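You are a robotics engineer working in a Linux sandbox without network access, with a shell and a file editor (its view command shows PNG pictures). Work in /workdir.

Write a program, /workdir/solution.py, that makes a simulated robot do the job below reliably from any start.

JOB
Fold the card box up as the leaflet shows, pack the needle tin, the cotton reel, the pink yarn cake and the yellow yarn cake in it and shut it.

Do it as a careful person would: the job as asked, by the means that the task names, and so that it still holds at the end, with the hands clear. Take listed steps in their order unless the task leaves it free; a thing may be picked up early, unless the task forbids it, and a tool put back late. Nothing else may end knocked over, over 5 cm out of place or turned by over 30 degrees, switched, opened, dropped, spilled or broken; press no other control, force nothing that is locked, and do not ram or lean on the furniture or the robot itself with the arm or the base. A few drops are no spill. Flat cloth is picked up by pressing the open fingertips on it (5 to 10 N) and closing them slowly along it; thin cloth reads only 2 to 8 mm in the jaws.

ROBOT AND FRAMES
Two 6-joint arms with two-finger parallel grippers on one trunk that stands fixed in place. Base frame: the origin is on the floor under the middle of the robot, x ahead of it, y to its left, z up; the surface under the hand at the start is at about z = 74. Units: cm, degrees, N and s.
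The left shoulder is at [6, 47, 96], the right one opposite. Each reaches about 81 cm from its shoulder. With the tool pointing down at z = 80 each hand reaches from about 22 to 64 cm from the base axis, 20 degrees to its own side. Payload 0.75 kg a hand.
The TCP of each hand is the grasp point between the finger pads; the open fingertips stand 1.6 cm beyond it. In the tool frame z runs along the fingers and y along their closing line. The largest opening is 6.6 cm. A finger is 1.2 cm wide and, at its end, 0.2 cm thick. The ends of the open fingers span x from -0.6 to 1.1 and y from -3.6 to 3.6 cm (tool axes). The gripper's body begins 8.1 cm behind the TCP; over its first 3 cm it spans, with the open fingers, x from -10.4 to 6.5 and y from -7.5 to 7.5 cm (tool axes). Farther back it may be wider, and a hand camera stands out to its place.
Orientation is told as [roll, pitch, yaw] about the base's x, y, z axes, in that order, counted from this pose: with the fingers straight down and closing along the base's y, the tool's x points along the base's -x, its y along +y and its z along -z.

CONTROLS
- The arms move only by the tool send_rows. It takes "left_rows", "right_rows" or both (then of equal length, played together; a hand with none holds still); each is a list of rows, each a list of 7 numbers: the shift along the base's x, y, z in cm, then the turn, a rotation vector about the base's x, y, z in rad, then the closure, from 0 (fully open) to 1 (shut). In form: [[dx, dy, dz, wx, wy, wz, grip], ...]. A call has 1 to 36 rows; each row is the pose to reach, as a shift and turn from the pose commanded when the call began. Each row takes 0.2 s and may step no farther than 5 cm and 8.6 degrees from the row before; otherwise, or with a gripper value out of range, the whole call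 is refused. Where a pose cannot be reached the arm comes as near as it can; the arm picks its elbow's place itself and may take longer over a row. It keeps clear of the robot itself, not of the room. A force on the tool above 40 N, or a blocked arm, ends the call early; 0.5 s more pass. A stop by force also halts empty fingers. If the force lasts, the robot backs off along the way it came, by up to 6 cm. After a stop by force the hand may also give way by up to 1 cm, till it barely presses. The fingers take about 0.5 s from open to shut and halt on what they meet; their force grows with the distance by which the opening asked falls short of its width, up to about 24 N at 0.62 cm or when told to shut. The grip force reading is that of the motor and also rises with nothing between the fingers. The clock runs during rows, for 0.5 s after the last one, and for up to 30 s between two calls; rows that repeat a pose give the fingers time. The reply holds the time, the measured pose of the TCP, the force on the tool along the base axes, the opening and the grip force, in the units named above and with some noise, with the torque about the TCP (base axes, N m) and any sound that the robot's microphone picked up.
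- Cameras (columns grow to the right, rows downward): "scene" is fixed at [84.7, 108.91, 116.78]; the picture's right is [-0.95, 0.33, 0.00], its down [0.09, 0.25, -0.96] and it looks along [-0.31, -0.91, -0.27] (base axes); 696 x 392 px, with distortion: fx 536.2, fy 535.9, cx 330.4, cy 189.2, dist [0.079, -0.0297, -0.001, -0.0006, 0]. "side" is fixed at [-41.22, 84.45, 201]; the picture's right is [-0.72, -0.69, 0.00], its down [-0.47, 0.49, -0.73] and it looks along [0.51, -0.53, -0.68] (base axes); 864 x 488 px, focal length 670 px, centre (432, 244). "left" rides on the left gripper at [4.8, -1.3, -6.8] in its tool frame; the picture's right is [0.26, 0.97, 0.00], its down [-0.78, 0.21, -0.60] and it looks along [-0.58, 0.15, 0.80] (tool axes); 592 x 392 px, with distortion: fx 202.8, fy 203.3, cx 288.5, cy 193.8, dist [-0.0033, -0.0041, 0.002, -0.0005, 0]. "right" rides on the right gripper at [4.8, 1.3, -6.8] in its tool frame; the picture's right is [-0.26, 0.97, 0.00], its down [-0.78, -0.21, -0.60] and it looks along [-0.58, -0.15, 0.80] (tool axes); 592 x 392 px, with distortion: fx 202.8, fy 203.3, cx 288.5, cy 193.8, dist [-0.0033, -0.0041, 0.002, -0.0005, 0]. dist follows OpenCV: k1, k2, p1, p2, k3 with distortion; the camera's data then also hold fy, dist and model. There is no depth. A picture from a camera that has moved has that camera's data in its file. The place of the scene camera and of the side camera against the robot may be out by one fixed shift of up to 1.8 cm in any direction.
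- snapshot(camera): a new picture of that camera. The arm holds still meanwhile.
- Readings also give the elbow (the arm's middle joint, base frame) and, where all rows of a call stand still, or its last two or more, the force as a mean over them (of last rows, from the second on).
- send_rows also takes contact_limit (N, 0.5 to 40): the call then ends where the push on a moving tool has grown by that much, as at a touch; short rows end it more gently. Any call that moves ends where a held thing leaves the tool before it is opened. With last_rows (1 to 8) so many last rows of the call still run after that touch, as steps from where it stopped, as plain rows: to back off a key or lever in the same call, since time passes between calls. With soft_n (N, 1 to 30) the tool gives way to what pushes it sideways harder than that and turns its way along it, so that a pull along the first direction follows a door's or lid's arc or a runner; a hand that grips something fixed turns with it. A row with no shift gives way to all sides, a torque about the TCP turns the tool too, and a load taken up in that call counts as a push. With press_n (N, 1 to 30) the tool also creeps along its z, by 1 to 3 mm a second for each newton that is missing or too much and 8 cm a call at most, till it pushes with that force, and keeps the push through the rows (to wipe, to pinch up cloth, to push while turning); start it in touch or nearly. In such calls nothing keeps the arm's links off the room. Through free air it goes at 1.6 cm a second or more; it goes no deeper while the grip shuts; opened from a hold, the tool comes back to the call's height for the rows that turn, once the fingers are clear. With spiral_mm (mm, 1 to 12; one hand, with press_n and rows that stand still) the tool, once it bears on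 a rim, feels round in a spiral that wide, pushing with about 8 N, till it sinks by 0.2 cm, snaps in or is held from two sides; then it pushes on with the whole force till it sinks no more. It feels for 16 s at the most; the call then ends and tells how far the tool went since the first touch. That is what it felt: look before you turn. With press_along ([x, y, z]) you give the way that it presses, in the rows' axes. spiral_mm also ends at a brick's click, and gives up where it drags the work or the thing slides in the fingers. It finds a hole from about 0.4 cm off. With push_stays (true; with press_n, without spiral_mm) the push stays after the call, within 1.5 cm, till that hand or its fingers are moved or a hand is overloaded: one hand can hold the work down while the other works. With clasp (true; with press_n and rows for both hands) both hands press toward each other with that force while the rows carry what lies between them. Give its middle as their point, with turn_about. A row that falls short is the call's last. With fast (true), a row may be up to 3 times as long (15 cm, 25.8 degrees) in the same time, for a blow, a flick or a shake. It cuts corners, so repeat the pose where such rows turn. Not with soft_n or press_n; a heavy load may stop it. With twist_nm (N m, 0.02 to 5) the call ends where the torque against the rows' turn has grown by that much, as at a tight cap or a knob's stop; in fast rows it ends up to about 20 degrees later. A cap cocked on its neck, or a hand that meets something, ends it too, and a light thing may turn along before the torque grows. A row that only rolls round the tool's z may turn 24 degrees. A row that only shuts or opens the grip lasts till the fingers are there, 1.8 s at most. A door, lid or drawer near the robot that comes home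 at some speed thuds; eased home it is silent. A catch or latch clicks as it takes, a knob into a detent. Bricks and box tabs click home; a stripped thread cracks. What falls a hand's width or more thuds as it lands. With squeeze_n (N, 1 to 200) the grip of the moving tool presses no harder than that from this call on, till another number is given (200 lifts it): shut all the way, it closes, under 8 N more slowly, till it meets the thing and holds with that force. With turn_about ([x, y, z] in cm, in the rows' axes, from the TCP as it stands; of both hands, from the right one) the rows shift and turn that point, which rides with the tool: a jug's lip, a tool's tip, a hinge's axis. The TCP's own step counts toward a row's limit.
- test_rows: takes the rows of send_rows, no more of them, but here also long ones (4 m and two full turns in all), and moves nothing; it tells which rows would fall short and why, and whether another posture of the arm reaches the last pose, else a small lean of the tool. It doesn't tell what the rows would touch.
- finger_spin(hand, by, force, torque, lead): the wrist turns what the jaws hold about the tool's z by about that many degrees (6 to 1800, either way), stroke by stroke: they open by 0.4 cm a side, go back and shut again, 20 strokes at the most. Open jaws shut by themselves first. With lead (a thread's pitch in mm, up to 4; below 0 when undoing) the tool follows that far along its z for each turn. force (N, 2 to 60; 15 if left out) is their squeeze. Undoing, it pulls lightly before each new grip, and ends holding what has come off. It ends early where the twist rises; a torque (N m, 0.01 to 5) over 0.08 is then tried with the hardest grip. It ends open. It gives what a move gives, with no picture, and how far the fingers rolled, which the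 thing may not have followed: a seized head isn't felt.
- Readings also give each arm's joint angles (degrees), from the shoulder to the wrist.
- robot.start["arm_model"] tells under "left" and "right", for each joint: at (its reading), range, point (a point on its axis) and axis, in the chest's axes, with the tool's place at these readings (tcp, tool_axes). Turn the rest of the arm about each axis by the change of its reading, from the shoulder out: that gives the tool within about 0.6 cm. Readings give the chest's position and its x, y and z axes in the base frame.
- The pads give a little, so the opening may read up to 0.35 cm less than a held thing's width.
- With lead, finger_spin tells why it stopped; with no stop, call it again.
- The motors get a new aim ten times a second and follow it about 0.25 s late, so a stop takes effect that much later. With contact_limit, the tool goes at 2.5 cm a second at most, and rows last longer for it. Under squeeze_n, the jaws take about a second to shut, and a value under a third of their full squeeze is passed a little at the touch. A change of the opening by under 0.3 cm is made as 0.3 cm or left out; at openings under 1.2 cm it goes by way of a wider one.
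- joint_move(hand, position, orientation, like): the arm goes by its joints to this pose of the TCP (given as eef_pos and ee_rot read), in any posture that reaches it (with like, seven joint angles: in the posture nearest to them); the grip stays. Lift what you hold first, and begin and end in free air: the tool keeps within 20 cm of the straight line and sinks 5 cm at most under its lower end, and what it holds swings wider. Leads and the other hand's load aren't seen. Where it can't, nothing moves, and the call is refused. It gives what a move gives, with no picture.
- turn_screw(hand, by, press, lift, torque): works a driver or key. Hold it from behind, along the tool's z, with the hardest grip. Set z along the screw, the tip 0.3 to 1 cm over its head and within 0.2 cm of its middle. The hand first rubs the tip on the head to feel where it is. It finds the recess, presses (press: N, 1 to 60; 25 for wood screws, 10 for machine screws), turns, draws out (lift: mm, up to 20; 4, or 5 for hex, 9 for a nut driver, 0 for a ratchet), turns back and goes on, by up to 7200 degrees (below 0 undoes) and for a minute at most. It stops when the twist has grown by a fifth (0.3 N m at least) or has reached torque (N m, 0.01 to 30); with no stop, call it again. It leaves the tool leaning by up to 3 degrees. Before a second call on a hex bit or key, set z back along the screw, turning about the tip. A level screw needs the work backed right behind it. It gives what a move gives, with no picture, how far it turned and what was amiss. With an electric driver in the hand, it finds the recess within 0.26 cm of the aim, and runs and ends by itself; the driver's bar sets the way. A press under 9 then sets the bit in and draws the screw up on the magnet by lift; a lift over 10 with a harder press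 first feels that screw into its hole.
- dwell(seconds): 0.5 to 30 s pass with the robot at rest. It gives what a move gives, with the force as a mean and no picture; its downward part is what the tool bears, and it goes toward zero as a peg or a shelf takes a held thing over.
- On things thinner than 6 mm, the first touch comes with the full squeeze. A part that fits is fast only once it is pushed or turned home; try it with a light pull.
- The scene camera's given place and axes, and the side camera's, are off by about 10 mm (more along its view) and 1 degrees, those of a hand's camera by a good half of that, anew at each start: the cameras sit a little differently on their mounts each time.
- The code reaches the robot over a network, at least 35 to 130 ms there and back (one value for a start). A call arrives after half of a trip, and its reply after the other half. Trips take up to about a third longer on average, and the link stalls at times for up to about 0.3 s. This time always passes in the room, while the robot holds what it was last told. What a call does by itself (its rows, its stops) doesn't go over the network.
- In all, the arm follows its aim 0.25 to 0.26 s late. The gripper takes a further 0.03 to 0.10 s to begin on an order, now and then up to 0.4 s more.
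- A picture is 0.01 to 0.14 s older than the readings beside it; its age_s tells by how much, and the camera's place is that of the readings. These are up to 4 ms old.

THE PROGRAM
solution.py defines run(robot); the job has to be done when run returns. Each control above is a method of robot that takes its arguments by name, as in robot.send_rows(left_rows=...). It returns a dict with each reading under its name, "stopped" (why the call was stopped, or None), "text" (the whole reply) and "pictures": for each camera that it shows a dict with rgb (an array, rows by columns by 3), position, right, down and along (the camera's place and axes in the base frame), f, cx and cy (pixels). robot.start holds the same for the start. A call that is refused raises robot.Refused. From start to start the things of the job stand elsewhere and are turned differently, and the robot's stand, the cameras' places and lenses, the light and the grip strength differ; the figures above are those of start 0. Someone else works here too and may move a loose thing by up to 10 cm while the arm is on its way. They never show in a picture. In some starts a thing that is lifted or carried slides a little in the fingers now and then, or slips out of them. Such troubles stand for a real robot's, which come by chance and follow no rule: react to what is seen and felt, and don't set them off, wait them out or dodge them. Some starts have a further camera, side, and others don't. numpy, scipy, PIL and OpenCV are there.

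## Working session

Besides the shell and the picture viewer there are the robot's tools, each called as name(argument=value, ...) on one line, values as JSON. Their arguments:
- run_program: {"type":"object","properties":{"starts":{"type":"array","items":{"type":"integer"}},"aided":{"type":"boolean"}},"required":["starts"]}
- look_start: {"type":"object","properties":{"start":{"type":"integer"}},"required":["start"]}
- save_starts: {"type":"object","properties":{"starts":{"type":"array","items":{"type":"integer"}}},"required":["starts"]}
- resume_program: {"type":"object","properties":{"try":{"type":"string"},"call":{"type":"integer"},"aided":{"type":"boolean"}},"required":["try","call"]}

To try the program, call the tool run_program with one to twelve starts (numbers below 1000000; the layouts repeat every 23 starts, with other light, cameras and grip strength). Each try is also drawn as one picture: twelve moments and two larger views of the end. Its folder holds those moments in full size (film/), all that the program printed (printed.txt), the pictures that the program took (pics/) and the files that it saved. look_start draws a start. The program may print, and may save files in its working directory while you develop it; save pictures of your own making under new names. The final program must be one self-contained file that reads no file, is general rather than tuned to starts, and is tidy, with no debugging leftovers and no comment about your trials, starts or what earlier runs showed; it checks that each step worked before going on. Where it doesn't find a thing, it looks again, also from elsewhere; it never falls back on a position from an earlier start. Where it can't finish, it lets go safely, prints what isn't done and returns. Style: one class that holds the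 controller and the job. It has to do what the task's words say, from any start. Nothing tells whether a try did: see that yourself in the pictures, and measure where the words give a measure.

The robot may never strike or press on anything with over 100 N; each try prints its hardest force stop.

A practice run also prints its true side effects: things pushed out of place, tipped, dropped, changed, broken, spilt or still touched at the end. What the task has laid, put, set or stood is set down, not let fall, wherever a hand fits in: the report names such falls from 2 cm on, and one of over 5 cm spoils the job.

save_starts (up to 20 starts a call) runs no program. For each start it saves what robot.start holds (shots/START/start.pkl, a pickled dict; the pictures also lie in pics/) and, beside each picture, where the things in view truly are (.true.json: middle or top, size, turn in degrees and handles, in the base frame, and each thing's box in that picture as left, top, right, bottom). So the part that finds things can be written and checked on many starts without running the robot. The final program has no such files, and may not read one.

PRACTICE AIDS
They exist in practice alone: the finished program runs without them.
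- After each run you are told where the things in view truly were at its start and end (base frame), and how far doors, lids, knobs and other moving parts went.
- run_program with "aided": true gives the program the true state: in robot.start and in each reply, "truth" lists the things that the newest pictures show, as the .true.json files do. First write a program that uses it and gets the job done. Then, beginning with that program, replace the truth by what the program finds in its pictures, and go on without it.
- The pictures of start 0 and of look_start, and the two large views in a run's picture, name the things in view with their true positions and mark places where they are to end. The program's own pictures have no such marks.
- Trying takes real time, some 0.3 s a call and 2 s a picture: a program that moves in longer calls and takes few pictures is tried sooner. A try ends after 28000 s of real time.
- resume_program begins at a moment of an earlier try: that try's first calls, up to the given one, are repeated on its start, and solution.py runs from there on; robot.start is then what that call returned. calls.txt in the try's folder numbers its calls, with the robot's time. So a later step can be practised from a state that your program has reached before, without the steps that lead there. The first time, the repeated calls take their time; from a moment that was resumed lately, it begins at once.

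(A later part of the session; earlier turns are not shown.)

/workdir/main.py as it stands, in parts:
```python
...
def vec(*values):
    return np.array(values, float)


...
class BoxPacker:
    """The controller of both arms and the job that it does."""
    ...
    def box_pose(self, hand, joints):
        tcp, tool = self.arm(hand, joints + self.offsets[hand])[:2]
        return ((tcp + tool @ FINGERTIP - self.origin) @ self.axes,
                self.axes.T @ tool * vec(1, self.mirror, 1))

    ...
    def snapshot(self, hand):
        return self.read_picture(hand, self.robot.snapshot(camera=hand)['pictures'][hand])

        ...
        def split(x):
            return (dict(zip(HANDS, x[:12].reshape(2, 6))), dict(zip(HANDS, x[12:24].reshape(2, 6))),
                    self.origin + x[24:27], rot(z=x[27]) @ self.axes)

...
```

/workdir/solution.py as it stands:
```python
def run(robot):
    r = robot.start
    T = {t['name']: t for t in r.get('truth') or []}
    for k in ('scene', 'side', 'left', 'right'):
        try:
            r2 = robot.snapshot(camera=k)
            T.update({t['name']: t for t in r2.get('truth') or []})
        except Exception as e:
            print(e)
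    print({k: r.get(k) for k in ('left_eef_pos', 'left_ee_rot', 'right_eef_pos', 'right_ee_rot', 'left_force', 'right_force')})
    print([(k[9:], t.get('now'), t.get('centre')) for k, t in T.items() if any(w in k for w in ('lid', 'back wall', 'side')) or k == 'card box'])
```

```bash
cd /workdir && cat > probe.py <<'E'
def run(robot):
    r = robot.start
    T = {t['name']: t for t in r.get('truth') or []}
    for k in ('scene', 'side'):
        r2 = robot.snapshot(camera=k)
        T.update({t['name']: t for t in r2.get('truth') or []})
    print({k: r.get(k) for k in ('left_joint angles', 'right_joint angles', 'left_force', 'right_force')})
    print([(k[9:], t.get('now'), t.get('centre')) for k, t in T.items() if any(w in k for w in ('lid', 'back wall')) or k == 'card box'])
E
cp probe.py solution.py; cat runs/097_start110/log.txt | cut -c1-230 | head -24
```

```text
[468 930s] STEP 16 shut the lid
[469 945s] travel:372<look:602  front wall=89.5 wall top=86.0 inner wall=93.2 lid=-1.3 flap=73.3 front ear+1=89.6 wing+1=95.3 side-1=89.9 front ear-1=89.6 wing-1=93.1   
[470 947s] travel:374<look:602     
[471 947s] LOOK ok=True share 0.84 n=157 sig [0.03 0.03 0.12] box [39.8  -0.18 73.92] err [-0.3  -0.58] yaw 0.1 err 0.1 back wall 24±2.6/None lid -0±3.9/-1.3
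[472 948s] travel:372<tuck:1448     
[473 952s] travel:374<tuck:1448  L[ 0.1 33.2  4.1] d[0.1 0.2 0.1] F[-5.  1.  4.] o0.0    
[474 955s] travel:374<tuck:1450  L[ 0.1 33.2  4. ] d[ 0.1  0.2 -0. ] F[-5.  1.  3.] o0.0 R[  0.1 -11.9   6.2] d[0.1 0.1 0.2] F[-5. -3.  4.] o4.0 side+1=90.6   
[475 956s] tuck:1451<act:1469  L[ 0.1 33.1  4. ] d[ 0.1  0.1 -0. ] F[-3.  1.  4.] o0.0 R[ 0.1 -9.   3.7] d[ 0.1 -0.1  0.2] F[-6. -5.  5.] o4.0    
[476 963s] tuck:1453<act:1469  R[ 0.2 -9.   3.7] d[ 0.2 -0.   0.2] F[-3. -4.  4.] o4.0 lid=7.2   
[477 967s] tuck:1455<act:1469  L[0.2 6.9 8.5] d[ 0.2 -0.1  0.3] F[-1. -1.  6.] o6.48 R[ 0.3 -9.   3.7] d[ 0.3 -0.   0.2] F[-2. -2.  3.] o4.0 back wall=90.5 lid=38.9 back ear+1=90.0 back ear-1=90.0   
[478 969s] tuck:1459<act:1469  L[0.5 6.3 6.3] d[0.5 0.4 0.1] F[-8. 10.  3.] o6.48 R[ 0.3 -9.   3.6] d[ 0.3 -0.   0.1] F[-2. -3.  4.] o4.0 lid=68.1   
[479 972s] tuck:1461<act:1469  L[0.4 6.  6.4] d[0.4 0.1 0.2] F[-6.  7.  3.] o6.48 R[ 0.1 -9.6 10.9] d[ 0.1 -0.  -0. ] F[-7. -4.  3.] o4.0 lid=67.1   
[480 976s] tuck:1462<act:1469  L[0.4 6.  6.3] d[0.4 0.1 0.2] F[-4.  6.  3.] o6.48 R[ 0.5 -7.1  8.2] d[ 0.5 -0.3 -0.1] F[-6. -7.  3.] o4.0 flap=111.9   
[481 978s] tuck:1463<act:1469  L[0.4 5.9 5.9] d[0.4 0.1 0.2] F[-8. 10.  3.] o6.48 R[ 0.2 -7.6  6.5] d[ 0.2 -0.2  0. ] F[2. 0. 3.] o4.0 lid=75.3 flap=108.1   
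[482 981s] tuck:1464<act:1469  L[0.4 5.8 5.9] d[0.4 0.1 0.3] F[-7.  9.  4.] o6.48 R[  0.1 -14.   10. ] d[0.1 0.  0. ] F[ 7.  4. -6.] o4.0 flap=97.3   
[483 982s] act:1473<until:782  L[0.4 5.7 5.1] d[0.4 0.2 0.3] F[-7. 10.  3.] o6.48 R[  0. -14.  10.] d[ 0. -0. -0.] F[ 6.  4. -5.] o4.0 lid=88.5 flap=91.6   
[484 984s] act:1475<until:782  L[0.3 5.7 5. ] d[0.3 0.1 0.2] F[-7.  9.  3.] o6.45 R[-0.2 -5.8  9.1] d[-0.2  0.2  0.1] F[-7. -8.  2.] o4.0    
[485 986s] act:1476<until:782  L[0.1 5.6 5. ] d[ 0.1 -0.   0.2] F[-6.  7.  2.] o6.48 R[-0.1 -6.1  5.3] d[-0.1 -0.1 -0.2] F[-1. -1.  6.] o3.97 lid=91.9 flap=88.4   
[486 1002s] wait:360<act:1477  L[0.2 5.6 4.9] d[0.2 0.  0.1] F[-3.  4.  2.] o6.48 R[-0.1 -6.1  5.3] d[-0.1 -0.1 -0.2] F[-0. -1.  7.] o4.0    
[487 1004s] act:1478<until:782  L[-0.2  7.6  7.7] d[-0.2  0.1 -0.1] F[ 6. -7. -5.] o6.48 R[-0.1 -6.1  5.3] d[-0.1 -0.1 -0.2] F[-1. -1.  7.] o4.0    
[488 1006s] act:1479<until:782  L[-0.1  7.6  7.8] d[-0.1  0.1  0.1] F[  9. -10.  -3.] o6.48 R[-0.2 -5.8  8.1] d[-0.2  0.2  0.1] F[ 1. -0. -6.] o4.0 back wall=87.7 flap=87.0   
[489 1006s] travel:371<stand_by:382  L[0.1 7.5 9.1] d[ 0.1 -0.   0.1] F[ 1.  1. -6.] o6.48 R[-0.1 -5.7  8.2] d[-0.1  0.3  0.2] F[ 0.  0. -6.] o4.0    
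[490 1010s] travel:374<stand_by:382  R[-0.1 -5.7  8.3] d[-0.1  0.3  0.3] F[ 3.  2. -6.] o4.0    
[491 1011s] travel:371<look:602  R[-0.1 -5.8  9.1] d[-0.1  0.2  0.1] F[ 0.  0. -6.] o4.0    
```

resume_program(try="095_start110", call=483, aided=true)

```text
start 110: the program ran to its end; ended at 971 s after 2 calls; force stops 0; side effects: pack lid is still touched; picture: runs/099_start110/film.png
truly, at the start (base frame, cm): card box middle [34.1, -6.0, 74.1], turned 7.0 degrees; needle tin middle [43.1, -38.1, 74.9], turned -24.0 degrees; card box inside top [34.0, -5.9, 74.3], turned 7.0 degrees; cotton reel middle [57.8, -33.6, 75.1], turned -144.0 degrees; pink yarn cake middle [53.7, 36.9, 75.2], turned -73.0 degrees; yellow yarn cake middle [28.3, 36.7, 75.2], turned 173.0 degrees; card box right lid wing middle [41.2, 17.4, 74.1], turned to 0.0 degrees (shut 90.0, open 0.0); card box lid middle [31.5, 16.0, 74.1], turned to 0.0 degrees (shut 90.0, open 0.0); card box right back ear middle [43.5, 6.4, 74.1], turned to 0.0 degrees (shut 90.0, open 0.0); card box back wall middle [32.8, 5.2, 74.1], turned to -0.0 degrees (shut 90.0, open 0.0); card box lid flap middle [30.4, 26.2, 74.1], turned to 0.0 degrees (shut 90.0, open 0.0); card box left lid wing middle [21.8, 15.2, 74.1], turned to 0.0 degrees (shut 90.0, open 0.0); card box front wall middle [35.3, -17.3, 74.1], turned to -0.0 degrees (shut 90.0, open 0.0); card box wall top middle [35.7, -20.2, 74.1], turned to -0.0 degrees (shut 90.0, open 0.0); card box left front ear middle [24.6, -18.4, 74.1], turned to -0.0 degrees (shut 90.0, open 0.0); card box inner wall middle [36.0, -23.2, 74.1], turned to -0.0 degrees (shut 90.0, open 0.0)
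truly, at the end (base frame, cm): card box middle [40.6, 0.4, 74.1], turned 0.0 degrees; needle tin middle [38.2, -3.1, 75.2], turned 0.0 degrees; card box inside top [40.6, 0.5, 74.3], turned 0.0 degrees; cotton reel middle [44.7, -2.8, 75.4], turned -143.0 degrees; pink yarn cake middle [37.0, 2.9, 75.5], turned -72.0 degrees; yellow yarn cake middle [44.2, 2.9, 75.5], turned -176.0 degrees; card box lid flap middle [40.6, -6.8, 85.9], turned to 73.1 degrees (shut 90.0, open 0.0); card box lid middle [40.6, 1.8, 83.4], turned to 60.2 degrees (shut 90.0, open 0.0); card box back wall middle [40.6, 9.0, 76.8], turned to 90.6 degrees (shut 90.0, open 0.0); card box wall top middle [40.6, -8.0, 79.5], turned to 85.5 degrees (shut 90.0, open 0.0); card box right back ear middle [45.8, 8.5, 76.8], turned to 93.1 degrees (shut 90.0, open 0.0); card box left back ear middle [35.4, 8.5, 76.8], turned to 93.1 degrees (shut 90.0, open 0.0); card box right lid wing middle [48.1, 0.6, 81.8], turned to 95.2 degrees (shut 90.0, open 0.0); card box front wall middle [40.6, -8.3, 76.8], turned to 89.5 degrees (shut 90.0, open 0.0); card box inner wall middle [40.6, -7.6, 76.9], turned to 93.7 degrees (shut 90.0, open 0.0); card box left lid wing middle [33.0, 0.5, 81.8], turned to 93.0 degrees (shut 90.0, open 0.0)
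truly, parts that move: card box right lid wing turns from 90 (shut) to 0 (open) degrees: 0 at the start, 0 to 95.3 on the way, 95.2 at the end; card box lid turns from 90 (shut) to 0 (open) degrees: 0 at the start, -1.3 to 60.2 on the way, 60.2 at the end; card box right back ear turns from 90 (shut) to 0 (open) degrees: 0 at the start, 0 to 93.1 on the way, 93.1 at the end; card box back wall turns from 90 (shut) to 0 (open) degrees: -0 at the start, -0 to 90.6 on the way, 90.6 at the end; card box lid flap turns from 90 (shut) to 0 (open) degrees: 0 at the start, 0 to 73.3 on the way, 73.1 at the end; card box left lid wing turns from 90 (shut) to 0 (open) degrees: 0 at the start, 0 to 93.1 on the way, 93 at the end; card box front wall turns from 90 (shut) to 0 (open) degrees: -0 at the start, -0 to 90.5 on the way, 89.5 at the end; card box wall top turns from 90 (shut) to 0 (open) degrees: -0 at the start, -0 to 86 on the way, 85.5 at the end
{'left_joint angles': [40.4, 34.0, 0.0, 91.5, 36.6, 39.4, 17.7], 'right_joint angles': [29.8, 27.2, 0.0, 110.4, 87.1, 43.5, -128.8], 'left_force': [-6.1, 9.0, 10.0], 'right_force': [-6.9, -4.1, 2.3]}
[('', None, [40.6, 0.4, 74.1]), ('lid flap', 73.1, [40.6, -6.8, 85.9]), ('lid', 60.2, [40.6, 1.8, 83.4]), ('back wall', 90.6, [40.6, 9.0, 76.8]), ('right lid wing', 95.2, [48.1, 0.6, 81.8]), ('left lid wing', 93.0, [33.0, 0.5, 81.8])]
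```

resume_program(try="095_start110", call=479, aided=true)

```text
start 110: the program ran to its end; ended at 955 s after 2 calls; force stops 0; side effects: pack front is still touched; picture: runs/100_start110/film.png
truly, at the start (base frame, cm): card box middle [34.1, -6.0, 74.1], turned 7.0 degrees; needle tin middle [43.1, -38.1, 74.9], turned -24.0 degrees; card box inside top [34.0, -5.9, 74.3], turned 7.0 degrees; cotton reel middle [57.8, -33.6, 75.1], turned -144.0 degrees; pink yarn cake middle [53.7, 36.9, 75.2], turned -73.0 degrees; yellow yarn cake middle [28.3, 36.7, 75.2], turned 173.0 degrees; card box right lid wing middle [41.2, 17.4, 74.1], turned to 0.0 degrees (shut 90.0, open 0.0); card box lid middle [31.5, 16.0, 74.1], turned to 0.0 degrees (shut 90.0, open 0.0); card box right back ear middle [43.5, 6.4, 74.1], turned to 0.0 degrees (shut 90.0, open 0.0); card box back wall middle [32.8, 5.2, 74.1], turned to -0.0 degrees (shut 90.0, open 0.0); card box lid flap middle [30.4, 26.2, 74.1], turned to 0.0 degrees (shut 90.0, open 0.0); card box left lid wing middle [21.8, 15.2, 74.1], turned to 0.0 degrees (shut 90.0, open 0.0); card box front wall middle [35.3, -17.3, 74.1], turned to -0.0 degrees (shut 90.0, open 0.0); card box wall top middle [35.7, -20.2, 74.1], turned to -0.0 degrees (shut 90.0, open 0.0); card box left front ear middle [24.6, -18.4, 74.1], turned to -0.0 degrees (shut 90.0, open 0.0); card box inner wall middle [36.0, -23.2, 74.1], turned to -0.0 degrees (shut 90.0, open 0.0)
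truly, at the end (base frame, cm): card box middle [40.1, 0.7, 74.1], turned 1.0 degrees; needle tin middle [37.7, -2.6, 75.2], turned 1.0 degrees; card box inside top [40.1, 0.9, 74.3], turned 1.0 degrees; cotton reel middle [44.2, -2.3, 75.4], turned -143.0 degrees; pink yarn cake middle [36.6, 3.3, 75.5], turned -72.0 degrees; yellow yarn cake middle [43.7, 3.3, 75.5], turned -175.0 degrees; card box wall top middle [40.2, -7.6, 79.5], turned to 86.0 degrees (shut 90.0, open 0.0); card box front wall middle [40.2, -8.0, 76.8], turned to 89.5 degrees (shut 90.0, open 0.0); card box inner wall middle [40.2, -7.2, 76.9], turned to 93.2 degrees (shut 90.0, open 0.0); card box left front ear middle [35.0, -7.7, 76.8], turned to 89.6 degrees (shut 90.0, open 0.0); card box lid flap middle [39.9, 28.9, 85.1], turned to 73.3 degrees (shut 90.0, open 0.0); card box lid middle [40.0, 21.7, 79.6], turned to -1.3 degrees (shut 90.0, open 0.0); card box right side middle [48.3, 0.8, 76.8], turned to 90.6 degrees (shut 90.0, open 0.0); card box left side middle [32.0, 0.7, 76.8], turned to 89.9 degrees (shut 90.0, open 0.0); card box right lid wing middle [47.5, 21.2, 81.7], turned to 95.3 degrees (shut 90.0, open 0.0); card box left lid wing middle [32.4, 21.1, 81.7], turned to 93.1 degrees (shut 90.0, open 0.0)
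truly, parts that move: card box right lid wing turns from 90 (shut) to 0 (open) degrees: 0 at the start, 0 to 95.3 on the way, 95.3 at the end; card box lid turns from 90 (shut) to 0 (open) degrees: 0 at the start, -1.3 to 0 on the way, -1.3 at the end; card box right back ear turns from 90 (shut) to 0 (open) degrees: 0 at the start, 0 to 0 on the way, 0 at the end; card box back wall turns from 90 (shut) to 0 (open) degrees: -0 at the start, -0 to -0 on the way, -0 at the end; card box lid flap turns from 90 (shut) to 0 (open) degrees: 0 at the start, 0 to 73.3 on the way, 73.3 at the end; card box left lid wing turns from 90 (shut) to 0 (open) degrees: 0 at the start, 0 to 93.1 on the way, 93.1 at the end; card box front wall turns from 90 (shut) to 0 (open) degrees: -0 at the start, -0 to 89.5 on the way, 89.5 at the end; card box wall top turns from 90 (shut) to 0 (open) degrees: -0 at the start, -0 to 86 on the way, 86 at the end
{'left_joint angles': [-4.9, 30.9, 0.0, 121.8, 67.2, 57.4, -56.5], 'right_joint angles': [30.4, 39.2, 0.0, 108.0, 97.4, 43.0, -142.4], 'left_force': [-4.8, 0.3, 3.8], 'right_force': [-5.6, -4.0, 4.2]}
[('', None, [40.1, 0.7, 74.1]), ('lid flap', 73.3, [39.9, 28.9, 85.1]), ('lid', -1.3, [39.9, 21.7, 79.6]), ('right lid wing', 95.3, [47.5, 21.2, 81.7]), ('left lid wing', 93.1, [32.4, 21.1, 81.7])]
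```

```bash
cd /workdir && cat > t_tmp.py <<'E'
import pickle, base64, numpy as np
from main import *
np.set_printoptions(precision=2, suppress=True)
st = pickle.loads(base64.b64decode(open('runs/097_start110/states.txt').read().split()[-1]))
b = BoxPacker.__new__(BoxPacker); b.__dict__.update(st)
b.origin = vec(39.8, -0.18, 73.92); b.axes = np.eye(3)
print(b.offsets, b.mounts)
for tag, L, R in (('479', [-4.9, 30.9, 121.8, 67.2, 57.4, -56.5], [30.4, 39.2, 108.0, 97.4, 43.0, -142.4]), ('483', [40.4, 34.0, 91.5, 36.6, 39.4, 17.7], [29.8, 27.2, 110.4, 87.1, 43.5, -128.8])):
    for h, j in (('left', L), ('right', R)):
        p, t = b.box_pose(h, np.array(j))
        print(tag, h, p, t[:, 2], t[:, 1])
E
python3 t_tmp.py; grep -E "CAL|BLANK" runs/096_start110/log.txt | cut -c1-400; grep LOOK runs/096_start110/log.txt | cut -c1-170
```

```text
{'left': array([ 0.95,  0.37, -0.28, -1.18, -0.35, -0.77]), 'right': array([ 0.71,  0.01,  0.24, -3.4 ,  1.52,  3.16])} {'left': array([-0.18,  0.47,  0.26, -0.01, -0.12, -0.1 ]), 'right': array([ 0.15,  0.23, -0.45,  0.4 ,  0.61, -0.26])}
479 left [ 0.1  32.94  4.13] [-0.   -0.77 -0.64] [ 0.    0.64 -0.77]
479 right [ 0.26 -8.82  3.56] [ 0.    0.82 -0.57] [-1.  0. -0.]
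483 left [0.74 5.96 7.23] [ 0.01 -0.49 -0.87] [-0.01  0.87 -0.49]
483 right [-0.03 -9.5  11.05] [ 0.    0.82 -0.58] [-1. -0. -0.]
[38 56s] CAL 0.23 fits [('l', 115), ('r', 151), ('l', 237), ('l', 80), ('l', 166), ('l', 90), ('l', 144), ('l', 99), ('l', 54), ('r', 32), ('r', 170), ('r', 62), ('r', 158), ('r', 125), ('r', 85), ('r', 36)]
[38 56s] CAL 0.25 fits [('l', 115), ('r', 151), ('l', 237), ('l', 80), ('l', 166), ('l', 89), ('l', 144), ('l', 99), ('l', 54), ('r', 32), ('r', 170), ('r', 61), ('r', 157), ('r', 66), ('r', 125), ('r', 85), ('r', 39)]
[38 56s] CAL 0.25 fits [('l', 115), ('r', 151), ('l', 238), ('l', 80), ('l', 166), ('l', 89), ('l', 144), ('l', 99), ('l', 55), ('r', 32), ('r', 170), ('r', 62), ('r', 157), ('r', 66), ('r', 127), ('r', 85), ('r', 40)]
[38 56s] BLANK True 1 box [33.63 -6.36 73.92] err [-0.47 -0.36] yaw 6.0 err -1.0 {'left': array([ 0.95,  0.37, -0.28, -1.18, -0.35, -0.77]), 'right': array([ 0.71,  0.01,  0.24, -3.4 ,  1.52,  3.16])} {'left': array([-0.18,  0.47,  0.26, -0.01, -0.12, -0.1 ]), 'right': array([ 0.15,  0.23, -0.45,  0.4 ,  0.61, -0.26])} edge 18.5 cpu 4
[78 119s] LOOK ok=True share 0.98 n=151 sig [0.03 0.03 0.09] box [33.68 -6.48 73.92] err [-0.42 -0.48] yaw 6.0 err -1.0 side+1 -1±1.3/-0.0
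[90 138s] LOOK ok=True share 0.96 n=157 sig [0.03 0.03 0.1 ] box [38.28 -2.32 73.92] err [-0.32 -0.42] yaw 1.6 err -0.4 side+1 1±1.3/0.2
[109 178s] LOOK ok=True share 0.97 n=157 sig [0.03 0.03 0.09] box [38.09 -1.93 73.92] err [-0.31 -0.43] yaw -1.1 err -0.1 side+1 68±0.7/68.4
[127 218s] LOOK ok=True share 0.89 n=147 sig [0.03 0.03 0.09] box [37.69 -1.2  73.92] err [-0.41 -0.4 ] yaw -1.8 err -0.8 side+1 90±0.5/91.0
[129 220s] LOOK ok=True share 0.95 n=168 sig [0.03 0.02 0.08] box [37.73 -1.28 73.92] err [-0.37 -0.48] yaw -1.9 err -0.9 side-1 -1±2.4/0.2
[141 238s] LOOK ok=True share 0.96 n=172 sig [0.03 0.02 0.08] box [39.37 -2.21 73.92] err [-0.33 -0.51] yaw -0.9 err -0.9 side-1 -1±2.3/0.2
[160 277s] LOOK ok=True share 0.96 n=178 sig [0.03 0.02 0.09] box [39.26 -1.2  73.92] err [-0.44 -0.5 ] yaw 0.9 err -0.1 side-1 67±0.7/66.7
[174 311s] LOOK ok=True share 0.89 n=179 sig [0.03 0.02 0.09] box [38.92 -0.29 73.92] err [-0.28 -0.49] yaw 1.0 err 0.0 side-1 89±0.5/90.0
[176 313s] LOOK ok=True share 0.86 n=230 sig [0.02 0.02 0.08] box [38.99 -0.28 73.92] err [-0.21 -0.48] yaw 1.0 err -0.0 front ear-1 -24±0.7/-24.2
[188 331s] LOOK ok=True share 0.87 n=230 sig [0.02 0.02 0.08] box [39.76 -2.45 73.92] err [-0.34 -0.55] yaw 0.2 err -0.8 front ear-1 -24±0.7/-24.2
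[198 363s] LOOK ok=True share 0.84 n=188 sig [0.02 0.02 0.08] box [39.82 -2.5  73.92] err [-0.28 -0.5 ] yaw 0.2 err -0.8 front ear-1 88±9.4/90.3
[200 364s] LOOK ok=True share 0.87 n=149 sig [0.02 0.02 0.11] box [39.79 -2.41 73.92] err [-0.31 -0.41] yaw 0.1 err -0.9 front ear+1 -24±0.7/-23.7
[208 387s] LOOK ok=True share 0.83 n=142 sig [0.02 0.03 0.1 ] box [39.87 -2.47 73.92] err [-0.23 -0.47] yaw 0.1 err -0.9 front ear+1 88±9.7/89.8
[212 393s] LOOK ok=True share 0.97 n=170 sig [0.02 0.03 0.09] box [39.29 -1.53 73.92] err [-0.31 -0.33] yaw -0.0 err -0.0 back ear-1 -24±0.6/-24.1
[222 424s] LOOK ok=True share 0.98 n=150 sig [0.02 0.04 0.09] box [39.33 -1.55 73.92] err [-0.37 -0.35] yaw 0.1 err -0.9 back ear-1 88±9.5/90.3
[224 426s] LOOK ok=True share 0.95 n=148 sig [0.02 0.03 0.09] box [39.39 -1.53 73.93] err [-0.31 -0.33] yaw 0.1 err -0.9 back ear+1 -28±0.7/-28.1
[232 449s] LOOK ok=True share 0.96 n=150 sig [0.02 0.03 0.09] box [39.39 -1.49 73.93] err [-0.31 -0.29] yaw -0.2 err -0.2 back ear+1 88±9.6/90.1
[236 455s] LOOK ok=True share 0.95 n=239 sig [0.02 0.02 0.08] box [38.94 -2.6  73.92] err [-0.36 -0.6 ] yaw -0.5 err -0.5 front wall 0±1.0/-0.0
[248 483s] LOOK ok=True share 0.94 n=145 sig [0.02 0.06 0.09] box [38.96 -2.45 73.92] err [-0.34 -0.45] yaw -0.5 err -0.5 front wall 42±0.4/41.2
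[250 484s] LOOK ok=True share 0.95 n=157 sig [0.02 0.03 0.08] box [38.96 -2.54 73.92] err [-0.34 -0.54] yaw -0.6 err -0.6 front wall 43±0.4/41.2
[272 525s] LOOK ok=True share 0.88 n=101 sig [0.03 0.06 0.12] box [38.93 -2.66 73.92] err [-0.47 -0.66] yaw -0.9 err -0.9 front wall 89±1.1/89.5
[278 533s] LOOK ok=True share 0.92 n=224 sig [0.03 0.03 0.09] box [38.28 -1.13 73.92] err [-0.32 -0.33] yaw -0.6 err -0.6 back wall -0±0.2/0.0
[281 537s] LOOK ok=True share 0.95 n=161 sig [0.03 0.03 0.1 ] box [38.22 -1.36 73.92] err [-0.38 -0.56] yaw -0.8 err -0.8 back wall 0±0.1/0.0
[291 557s] LOOK ok=True share 0.93 n=156 sig [0.03 0.03 0.11] box [ 37.68 -12.09  73.92] err [-0.52 -0.59] yaw 0.2 err -0.8 back wall 0±0.1/0.0
[305 604s] LOOK ok=True share 0.87 n=224 sig [0.02 0.03 0.07] box [ 37.91 -12.1   73.92] err [-0.49 -0.3 ] yaw 0.1 err -0.9 back wall 31±0.1/30.9
[307 605s] LOOK ok=True share 0.93 n=232 sig [0.03 0.03 0.07] box [ 37.95 -12.03  73.92] err [-0.45 -0.23] yaw 0.3 err -0.7 back wall 31±0.1/30.9
[312 616s] LOOK ok=True share 0.96 n=93 sig [0.09 0.02 0.18] box [ 37.95 -12.03  73.92] err [-0.45 -1.13] yaw 0.1 err -0.9 wing+1 -0±1.7/0.5
[327 652s] LOOK ok=True share 0.97 n=93 sig [0.09 0.02 0.19] box [ 37.98 -11.94  73.92] err [-0.52 -1.14] yaw 0.5 err -0.5 wing+1 94±0.6/93.8
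[333 663s] LOOK ok=True share 0.91 n=227 sig [0.03 0.03 0.07] box [ 37.98 -11.91  73.92] err [-0.52 -0.31] yaw 0.5 err -0.5 back wall 24±0.1/25.0
[343 682s] LOOK ok=True share 0.90 n=224 sig [0.02 0.03 0.07] box [ 39.69 -11.81  73.92] err [-0.51 -0.31] yaw 0.3 err -0.7 back wall 24±0.1/25.4
[348 692s] LOOK ok=True share 0.98 n=87 sig [0.1  0.02 0.21] box [ 39.64 -11.73  73.92] err [-0.46 -1.03] yaw 0.1 err -0.9 wing-1 0±1.9/1.2
[363 728s] LOOK ok=True share 0.87 n=97 sig [0.12 0.03 0.25] box [ 39.28 -11.82  73.92] err [-0.62 -1.12] yaw -0.6 err -0.6 wing-1 94±0.6/93.3
[369 739s] LOOK ok=True share 0.92 n=225 sig [0.03 0.03 0.08] box [ 39.47 -11.71  73.92] err [-0.53 -0.31] yaw -0.0 err -1.0 back wall 23±0.1/24.6
[374 750s] LOOK ok=True share 0.98 n=101 sig [0.11 0.02 0.24] box [ 39.5  -11.66  73.92] err [-0.5  -1.06] yaw -0.1 err -1.1 flap -2±3.1/1.3
[386 781s] LOOK ok=True share 0.99 n=97 sig [0.11 0.07 0.25] box [ 39.55 -11.64  73.92] err [-0.45 -1.04] yaw -0.1 err -1.1 flap 72±0.9/72.8
[392 791s] LOOK ok=True share 0.91 n=156 sig [0.03 0.03 0.12] box [ 39.49 -11.8   73.92] err [-0.51 -0.6 ] yaw 0.1 err -0.9 back wall 24±0.1/24.3
[402 812s] LOOK ok=True share 0.82 n=118 sig [0.03 0.03 0.12] box [39.69 -0.13 73.92] err [-0.41 -0.63] yaw -0.2 err -1.2 back wall 24±0.4/24.7
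[416 838s] LOOK ok=True share 0.79 n=113 sig [0.03 0.03 0.12] box [39.6  -0.14 73.92] err [-0.5  -0.54] yaw -0.1 err -1.1 back wall 24±0.4/24.7
[418 840s] LOOK ok=True share 0.77 n=113 sig [0.03 0.03 0.12] box [39.59 -0.16 73.92] err [-0.51 -0.56] yaw -0.1 err -1.1 back wall 24±0.4/24.7
[432 866s] LOOK ok=True share 0.85 n=126 sig [0.03 0.03 0.12] box [39.7  -0.07 73.92] err [-0.4  -0.47] yaw -0.0 err -1.0 back wall 24±0.4/24.7
[434 867s] LOOK ok=True share 0.83 n=120 sig [0.03 0.03 0.12] box [39.65 -0.09 73.92] err [-0.45 -0.49] yaw -0.1 err -1.1 back wall 24±0.4/24.7
[450 898s] LOOK ok=True share 0.90 n=133 sig [0.03 0.03 0.12] box [39.7  -0.14 73.92] err [-0.4  -0.54] yaw -0.0 err -1.0 back wall 24±0.4/24.7
[452 900s] LOOK ok=True share 0.84 n=122 sig [0.03 0.03 0.12] box [39.64 -0.13 73.92] err [-0.46 -0.53] yaw -0.2 err -1.2 back wall 24±0.4/24.7
[468 930s] LOOK ok=True share 0.90 n=133 sig [0.03 0.03 0.12] box [39.69 -0.15 73.92] err [-0.41 -0.55] yaw -0.1 err -1.1 back wall 24±0.4/24.7
[470 932s] LOOK ok=True share 0.87 n=156 sig [0.03 0.03 0.12] box [39.67 -0.18 73.92] err [-0.43 -0.58] yaw -0.0 err -1.0 back wall 25±2.3/24.7 lid -2±3.3/-1.4
[491 997s] LOOK ok=True share 0.88 n=150 sig [0.03 0.05 0.28] box [39.67 -0.68 73.92] err [-0.43 -0.58] yaw -0.7 err -0.7 back wall 84±0.8/87.6 lid 91±1.0/92.6
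```

View /workdir/runs/099_start110/film.png

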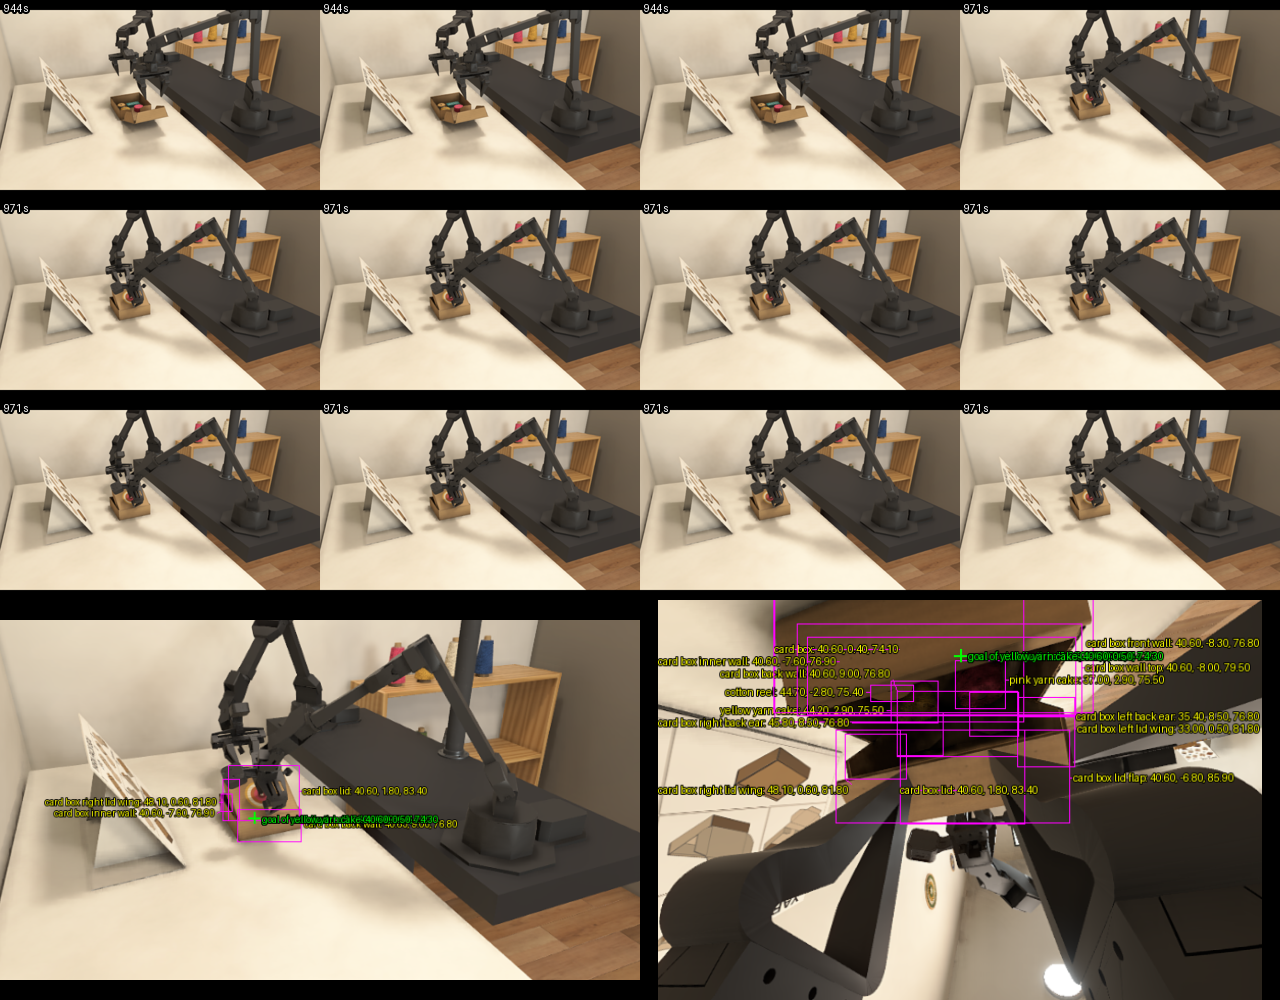

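```bash
cd /workdir && grep -v -E "^[0-9]+ [0-9.]+ s (send_rows|snapshot|dwell|test_rows)$" runs/095_start101/calls.txt; ls runs/095_start101/pics | grep png | tr '\n' ' '; sed -n 36,75p runs/095_start101/calls.txt | tr '\n' ';'; cat ed.py
```

```text
1 0.8 s joint_move
3 4.2 s joint_move
250 504.2 s joint_move
253 509.0 s joint_move
274 547.4 s joint_move
278 551.9 s joint_move
000_left.png 000_right.png 000_scene.png 000_side.png 007_left.png 010_left.png 012_left.png 015_left.png 017_left.png 020_left.png 022_left.png 025_left.png 028_right.png 031_right.png 033_right.png 036_right.png 038_right.png 041_right.png 043_right.png 046_right.png 051_left.png 066_right.png 082_right.png 097_right.png 120_right.png 141_right.png 143_right.png 156_right.png 178_right.png 194_right.png 196_right.png 208_right.png 210_right.png 219_right.png 223_left.png 236_left.png 248_left.png 250_left.png 259_left.png 263_right.png 276_right.png 278_right.png 296_right.png 321_right.png 327_left.png 330_right.png 341_right.png 357_left.png 359_left.png 364_left.png 380_left.png 386_left.png 397_left.png 402_left.png 418_left.png 424_left.png 429_left.png 442_left.png 448_right.png 459_right.png 462_right.png 474_right.png 476_right.png 479_right.png 490_right.png 492_right.png 495_left.png 509_right.png 511_right.png 514_left.png 527_right.png 529_right.png 552_right.png 36 56.0 s send_rows;37 56.1 s snapshot;38 57.1 s send_rows;39 61.7 s test_rows;40 64.1 s send_rows;41 64.1 s snapshot;42 64.2 s test_rows;43 65.8 s send_rows;44 66.8 s send_rows;45 70.0 s send_rows;46 71.7 s send_rows;47 73.5 s send_rows;48 75.3 s send_rows;49 76.7 s send_rows;50 80.8 s send_rows;51 83.2 s send_rows;52 85.0 s send_rows;53 85.0 s snapshot;54 86.9 s send_rows;55 88.9 s send_rows;56 90.7 s send_rows;57 92.6 s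 send_rows;58 97.4 s send_rows;59 98.8 s send_rows;60 99.6 s send_rows;61 101.7 s send_rows;62 102.5 s send_rows;63 104.7 s send_rows;64 106.4 s send_rows;65 106.5 s snapshot;66 108.4 s send_rows;67 110.4 s send_rows;68 112.2 s send_rows;69 114.1 s send_rows;70 117.7 s send_rows;71 119.2 s send_rows;72 120.0 s send_rows;73 121.7 s send_rows;74 122.5 s send_rows;75 124.5 s send_rows;def edit(p,*pairs):
    s=open(p).read()
    for a,b in zip(pairs[::2],pairs[1::2]):
        if isinstance(a,tuple):
            assert s.count(a[0])==1,(s.count(a[0]),a[0]);i=s.index(a[0]);j=s.index(a[1],i) if a[1] else len(s);s=s[:i]+b+s[j:]
        else:
            assert s.count(a)==1,(s.count(a),a);s=s.replace(a,b)
    open(p,'w').write(s)
A,B,C,D='prog/a_head.py','prog/b_motion.py','prog/c_vision.py','prog/d_job.py'
```

```bash
cd /workdir && sed -n 228,280p runs/095_start101/calls.txt | tr '\n' ';'; echo; sed -n '/STEP 7/,/DONE 7/p' runs/096_start110/log.txt | cut -c1-210; cat lock_stats.py
```

```text
228 459.4 s send_rows;229 461.5 s send_rows;230 466.9 s send_rows;231 469.1 s send_rows;232 470.2 s send_rows;233 474.2 s send_rows;234 474.2 s snapshot;235 475.9 s send_rows;236 476.0 s snapshot;237 479.9 s send_rows;238 483.5 s send_rows;239 486.3 s send_rows;240 487.5 s send_rows;241 488.9 s send_rows;242 489.9 s send_rows;243 491.5 s send_rows;244 492.9 s send_rows;245 494.1 s send_rows;246 495.7 s send_rows;247 498.7 s send_rows;248 500.7 s send_rows;249 503.5 s send_rows;250 504.2 s joint_move;251 508.0 s send_rows;252 508.1 s snapshot;253 509.0 s joint_move;254 510.6 s send_rows;255 513.3 s send_rows;256 517.0 s send_rows;257 519.6 s send_rows;258 520.6 s send_rows;259 521.6 s send_rows;260 523.1 s send_rows;261 524.8 s send_rows;262 525.5 s send_rows;263 526.5 s send_rows;264 528.0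 s send_rows;265 529.7 s send_rows;266 531.8 s send_rows;267 534.2 s send_rows;268 536.0 s send_rows;269 538.0 s send_rows;270 539.3 s send_rows;271 543.1 s send_rows;272 545.3 s send_rows;273 546.6 s send_rows;274 547.4 s joint_move;275 549.2 s send_rows;276 549.3 s snapshot;277 551.1 s send_rows;278 551.9 s joint_move;279 554.3 s send_rows;280 555.8 s send_rows;
[248 483s] STEP 7 lock the front wall
[249 484s] travel:374<look:602  L[0.2 6.8 0.6] d[ 0.2 -0.1  0.1] F[-2.  2. 24.] o0.0    
[250 484s] LOOK ok=True share 0.95 n=157 sig [0.02 0.03 0.08] box [38.96 -2.54 73.92] err [-0.34 -0.54] yaw -0.6 err -0.6 front wall 43±0.4/41.2
[251 488s] travel:374<bend_inner_wall:1152  L[0.2 6.9 0.6] d[ 0.2 -0.1  0.1] F[-3.  1. 23.] o0.0 R[ -0.1 -21.5   4.6] d[-0.1 -0.2 -0. ] F[1. 1. 3.] o6.6    
[252 492s] bend_inner_wall:1153<act:1169  L[0.2 6.9 0.6] d[ 0.2 -0.1  0.1] F[-3.  1. 23.] o0.0 R[ -0.3 -10.9   8.2] d[-0.3  0.2  0.1] F[-6. -7.  2.] o4.77 front wall=87.9 wall top=3.6 inner wall=3.0   
[253 495s] bend_inner_wall:1156<act:1169  L[0.2 6.9 0.6] d[ 0.2 -0.1  0.1] F[-3.  1. 23.] o0.0 R[-0.2 -7.   5.7] d[-0.2  0.1  0.1] F[-7. -5.  6.] o4.8 front wall=90.5 wall top=59.8 inner wall=12.8   
[254 496s] act:1173<until:782  L[0.2 6.9 0.6] d[ 0.2 -0.1  0.1] F[-3.  0. 24.] o0.0 R[-0.1 -6.7  4.5] d[-0.1 -0.  -0. ] F[0. 3. 6.] o4.8 wall top=78.5 inner wall=11.8   
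[255 498s] act:1173<until:782  L[0.2 6.9 0.6] d[ 0.2 -0.1  0.1] F[-2.  1. 23.] o0.0 R[-0.1 -6.9  3.6] d[-0.1 -0.2 -0.1] F[-7. -6.  5.] o4.56 front wall=89.4 wall top=96.6   
[256 498s] act:1173<until:782  L[0.2 6.9 0.6] d[ 0.2 -0.1  0.1] F[-2.  1. 23.] o0.0 R[-0.1 -7.   3.4] d[-0.1 -0.1  0.2] F[-6. -6.  6.] o3.94 wall top=97.9 inner wall=19.9   
[257 500s] act:1173<until:782  L[0.1 6.9 0.6] d[ 0.2 -0.1  0.1] F[ 1. -1.  3.] o0.0 R[-0.1 -7.1  3. ] d[-0.1 -0.   0.3] F[2. 1. 1.] o3.32 inner wall=33.4  STOP stopped in row 2 (right hand): the held thing left
[258 501s] act:1173<until:782  L[0.2 6.9 0.6] d[ 0.2 -0.1  0.1] F[-5.  2. 26.] o0.0 R[ 0.  -7.2  2.9] d[ 0.  -0.   0.2] F[-3. -3.  8.] o3.29 inner wall=36.0   
[259 502s] act:1173<until:782  L[0.1 6.9 0.5] d[ 0.2 -0.1  0. ] F[-5.  2. 25.] o0.0 R[ 0.  -7.4  2.4] d[0.  0.  0.1] F[-7. -7.  8.] o2.57 inner wall=51.7   
[260 503s] act:1173<until:782  L[0.1 6.9 0.5] d[ 0.2 -0.   0. ] F[-5.  2. 26.] o0.0 R[ 0.  -7.8  2.3] d[0.  0.1 0.3] F[5. 6. 4.] o2.01 inner wall=62.6   
[261 505s] act:1174<until:782  L[0.1 6.9 0.5] d[ 0.2 -0.   0. ] F[-4.  2. 26.] o0.0 R[ 0.  -7.5  0.9] d[ 0.  -0.1 -0. ] F[-5. -7.  7.] o2.67    
[262 507s] act:1175<until:782  L[0.2 6.8 0.6] d[ 0.2 -0.1  0.1] F[-4.  2. 26.] o0.0 R[ 0.  -8.3  0.9] d[ 0. -0.  0.] F[-0.  1. -1.] o0.84 wall top=70.4 inner wall=109.7   
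[263 510s] act:1176<until:782  L[0.2 6.8 0.6] d[ 0.2 -0.1  0.1] F[-5.  2. 26.] o0.0 R[ 0.  -8.3  0.9] d[ 0. -0.  0.] F[-1.  2. -1.] o0.84    
[264 512s] act:1177<until:782  L[0.2 6.8 0.6] d[ 0.2 -0.1  0.1] F[-5.  3. 26.] o0.0 R[ 0.1 -8.3  0.3] d[ 0.1  0.  -0.1] F[ 0.  4. 11.] o0.93 wall top=81.8 inner wall=98.6 heard: click, click  
[265 514s] act:1178<until:782  L[0.2 6.8 0.6] d[ 0.2 -0.1  0.1] F[-5.  3. 26.] o0.0 R[ 0.  -8.4  0.3] d[ 0.  -0.1 -0.2] F[ 4.  6. -1.] o1.12    
[266 515s] act:1179<until:782  L[0.2 6.8 0.6] d[ 0.2 -0.1  0.1] F[-6.  2. 27.] o0.0 R[ 0.1 -8.6  6.7] d[ 0.1 -0.3 -0.3] F[ 1. -0. -5.] o3.04 inner wall=97.3   
[267 519s] act:1181<until:782  L[0.2 6.8 0.6] d[ 0.2 -0.1  0.1] F[-5.  2. 26.] o0.0 R[-0.  -8.   5.7] d[-0.  -0.2 -0.2] F[3. 4. 7.] o6.6    
[268 521s] act:1182<until:782  L[0.2 6.8 0.6] d[ 0.2 -0.1  0.1] F[-4.  3. 26.] o0.0 R[-0.  -8.   5.6] d[-0.  -0.2 -0.1] F[-3. -4. 20.] o6.6 wall top=90.1 inner wall=89.1   
[269 523s] act:1183<until:782  L[0.2 6.8 0.6] d[ 0.2 -0.1  0.1] F[-4.  2. 27.] o0.0 R[-0.1 -8.   8.9] d[-0.1 -0.2 -0.1] F[ 0. -0. -5.] o6.6    
[270 523s] travel:372<look:602  L[0.2 6.8 0.6] d[ 0.2 -0.1  0.1] F[-5.  2. 26.] o0.0 R[ 0.1 -7.7  9.5] d[0.1 0.1 0.5] F[-3. -3. -4.] o6.6    
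[271 525s] travel:374<look:602  L[0.2 6.8 0.6] d[ 0.3 -0.1  0.1] F[-4.  1. 25.] o0.0    
[272 525s] LOOK ok=True share 0.88 n=101 sig [0.03 0.06 0.12] box [38.93 -2.66 73.92] err [-0.47 -0.66] yaw -0.9 err -0.9 front wall 89±1.1/89.5
[273 527s] travel:371<stand_by:382  L[0.  7.2 8.8] d[ 0.   0.1 -0.2] F[ 0. -0. -6.] o0.0    
[274 528s] travel:372<stand_by:382  L[0.1 7.1 9.1] d[0.1 0.1 0.1] F[ 0.  1. -6.] o0.0    
[275 530s] travel:374<stand_by:382     
[275 530s] DONE 7 lock the front wall box [38.93 -2.66 73.92] err [ 0.33 -1.86] yaw -0.9 err -0.9 front wall=89.5 wall top=90.1 inner wall=89.1 side+1=91.0 front ear+1=89.6 back ear+1=89.8 side-1=90.0 front ear
import re,glob,sys
for d in sorted(glob.glob('runs/'+sys.argv[1]+'*')):
    try: L=open(d+'/log.txt').read().split('\n')
    except: continue
    A={}; on=False; out=[]; n=0; err=''; z=''
    for l in L:
        for k,v in re.findall(r'((?:front|back) ear[+-]1|side[+-]1|front wall|wall top|inner wall)=(-?[\d.]+)',l): A[k]=float(v)
        if 'DONE 6' in l: err=re.search(r'err \[([^\]]*)\] yaw \S+ err (\S+)',l).groups(); z=re.search(r'box \[([^\]]*)\]',l).group(1).split()[2]
        if 'STEP 7' in l: on=True; s0=(A.get('side+1'),A.get('side-1'))
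        if not on: continue
        if 'DONE 7' in l or 'STEP 8' in l: out.append('DONE'); break
        if 'bend_inner_wall' in l or re.search(r'\] act:\d+<until',l):
            if n<14 and (n==0 or True) : out.append(f"{A.get('wall top',0):.0f}/{A.get('inner wall',0):.0f}"+('*' if 'click' in l else ''))
            n+=1
            if n>=14 and 'click' in l: out.append(f'click@{n}')
    if on: print(d[5:], s0, err and err[0], z, ' '.join(out[2:]))
```

```bash
cd /workdir && cat > probe.py <<'E'
def run(robot):
    r = robot.start
    print(r['text'][:900])
    r2 = robot.snapshot(camera='right')
    r2 = robot.snapshot(camera='scene')
E
cp probe.py solution.py
```

```text
(no output)
```

resume_program(try="095_start101", call=245, aided=true)

```text
start 101: the program ran to its end; ended at 494 s after 2 calls; force stops 1, the hardest at 40 N; side effects: pack front is still touched; pack inner is still touched; picture: runs/101_start101/film.png
truly, at the start (base frame, cm): card box middle [34.3, -6.3, 74.1], turned -36.0 degrees; needle tin middle [36.0, -35.1, 74.9], turned 119.0 degrees; card box inside top [34.4, -6.1, 74.3], turned -36.0 degrees; cotton reel middle [58.5, -22.2, 75.1], turned -101.0 degrees; pink yarn cake middle [42.9, 34.2, 75.2], turned 32.0 degrees; yellow yarn cake middle [42.4, 55.5, 75.2], turned -6.0 degrees; card box front wall middle [27.6, -15.4, 74.1], turned to -0.0 degrees (shut 90.0, open 0.0); card box wall top middle [25.8, -17.8, 74.1], turned to -0.0 degrees (shut 90.0, open 0.0); card box right front ear middle [36.4, -21.7, 74.1], turned to -0.0 degrees (shut 90.0, open 0.0); card box right side middle [43.0, -12.6, 74.1], turned to -0.0 degrees (shut 90.0, open 0.0); card box inner wall middle [24.1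, -20.2, 74.1], turned to 0.0 degrees (shut 90.0, open 0.0); card box left front ear middle [18.9, -9.0, 74.1], turned to -0.0 degrees (shut 90.0, open 0.0); card box left side middle [25.5, 0.1, 74.1], turned to -0.0 degrees (shut 90.0, open 0.0); card box left back ear middle [32.2, 9.2, 74.1], turned to 0.0 degrees (shut 90.0, open 0.0); card box back wall middle [40.9, 2.9, 74.1], turned to -0.0 degrees (shut 90.0, open 0.0); card box left lid wing middle [39.6, 17.6, 74.1], turned to 0.0 degrees (shut 90.0, open 0.0)
truly, at the end (base frame, cm): card box middle [39.7, -3.1, 74.1], turned 0.0 degrees; needle tin middle [36.0, -35.1, 74.9], turned 119.0 degrees; card box inside top [39.7, -2.9, 74.3], turned 0.0 degrees; cotton reel middle [58.5, -22.2, 75.1], turned -101.0 degrees; pink yarn cake middle [43.9, 42.1, 75.2], turned 32.0 degrees; yellow yarn cake middle [42.4, 55.5, 75.2], turned -6.0 degrees; card box front wall middle [39.6, -11.8, 76.8], turned to 89.1 degrees (shut 90.0, open 0.0); card box inner wall middle [39.6, -9.8, 77.2], turned to 51.7 degrees (shut 90.0, open 0.0); card box wall top middle [39.6, -11.5, 79.4], turned to 97.0 degrees (shut 90.0, open 0.0); card box back wall middle [39.7, 8.2, 74.2], turned to 0.2 degrees (shut 90.0, open 0.0); card box right front ear middle [44.8, -11.4, 76.7], turned to 89.7 degrees (shut 90.0, open 0.0); card box right back ear middle [44.9, 5.2, 76.7], turned to 89.4 degrees (shut 90.0, open 0.0); card box left back ear middle [34.5, 5.2, 76.8], turned to 90.1 degrees (shut 90.0, open 0.0); card box left front ear middle [34.4, -11.4, 76.8], turned to 89.6 degrees (shut 90.0, open 0.0); card box right side middle [47.8, -3.1, 76.8], turned to 91.4 degrees (shut 90.0, open 0.0); card box left side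 middle [31.5, -3.1, 76.8], turned to 90.0 degrees (shut 90.0, open 0.0)
truly, parts that move: card box front wall turns from 90 (shut) to 0 (open) degrees: -0 at the start, -0.1 to 90.5 on the way, 89.1 at the end; card box wall top turns from 90 (shut) to 0 (open) degrees: -0 at the start, -0.1 to 97 on the way, 97 at the end; card box right front ear turns from 90 (shut) to 0 (open) degrees: -0 at the start, -50.9 to 156.3 on the way, 89.7 at the end; card box right side turns from 90 (shut) to 0 (open) degrees: -0 at the start, -0 to 153.6 on the way, 91.4 at the end; card box inner wall turns from 90 (shut) to 0 (open) degrees: 0 at the start, 0 to 51.7 on the way, 51.7 at the end; card box left front ear turns from 90 (shut) to 0 (open) degrees: -0 at the start, -62.3 to 155.9 on the way, 89.6 at the end; card box left side turns from 90 (shut) to 0 (open) degrees: -0 at the start, -0 to 155.9 on the way, 90 at the end; card box left back ear turns from 90 (shut) to 0 (open) degrees: 0 at the start, -62.3 to 155.9 on the way, 90.1 at the end
time_s: 494.1
left_eef_pos: [39.2, 4.18, 76.18]
left_ee_rot: [3.8, -35.6, -98.4]
left_force: [1.0, -1.7, 0.9]
left_wrist_torque: [0.02, 0.01, 0.1]
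left_opening: 0.0
left_grip_force: 0.0
left_joint angles: [42.8, 43.1, 0.0, 92.6, 56.4, 32.0, -100.4]
left_elbow: [24.22, 30.1, 113.8]
right_eef_pos: [40.13, -10.93, 77.93]
right_ee_rot: [13.6, 1.0, -1.9]
right_force: [7.0, 5.1, 0.1]
right_wrist_torque: [-0.13, 0.11, 0.04]
right_opening: 2.76
right_grip_force: 2.1
right_joint angles: [42.5, 37.7, 0.0, 90.9, 15.1, 43.5, 34.1]
right_elbow: [23.01, -31.41, 116.1]
left joints allow a turn about the tool's z of: [70.0, -270.0]
right joints allow a turn about the tool's z of: [140.0, -210.0]
chest position: [-0.01, -0.01, 96.0]
chest axes: [[1.0, 0.0, 0.0001], [0.0, 1.0, 0.0], [-0.0001, 0.0, 1.0]]
stops so far: 1, the hardest at 40 N
stopped in row 2 (left hand): the force on the tool passed its lim
```

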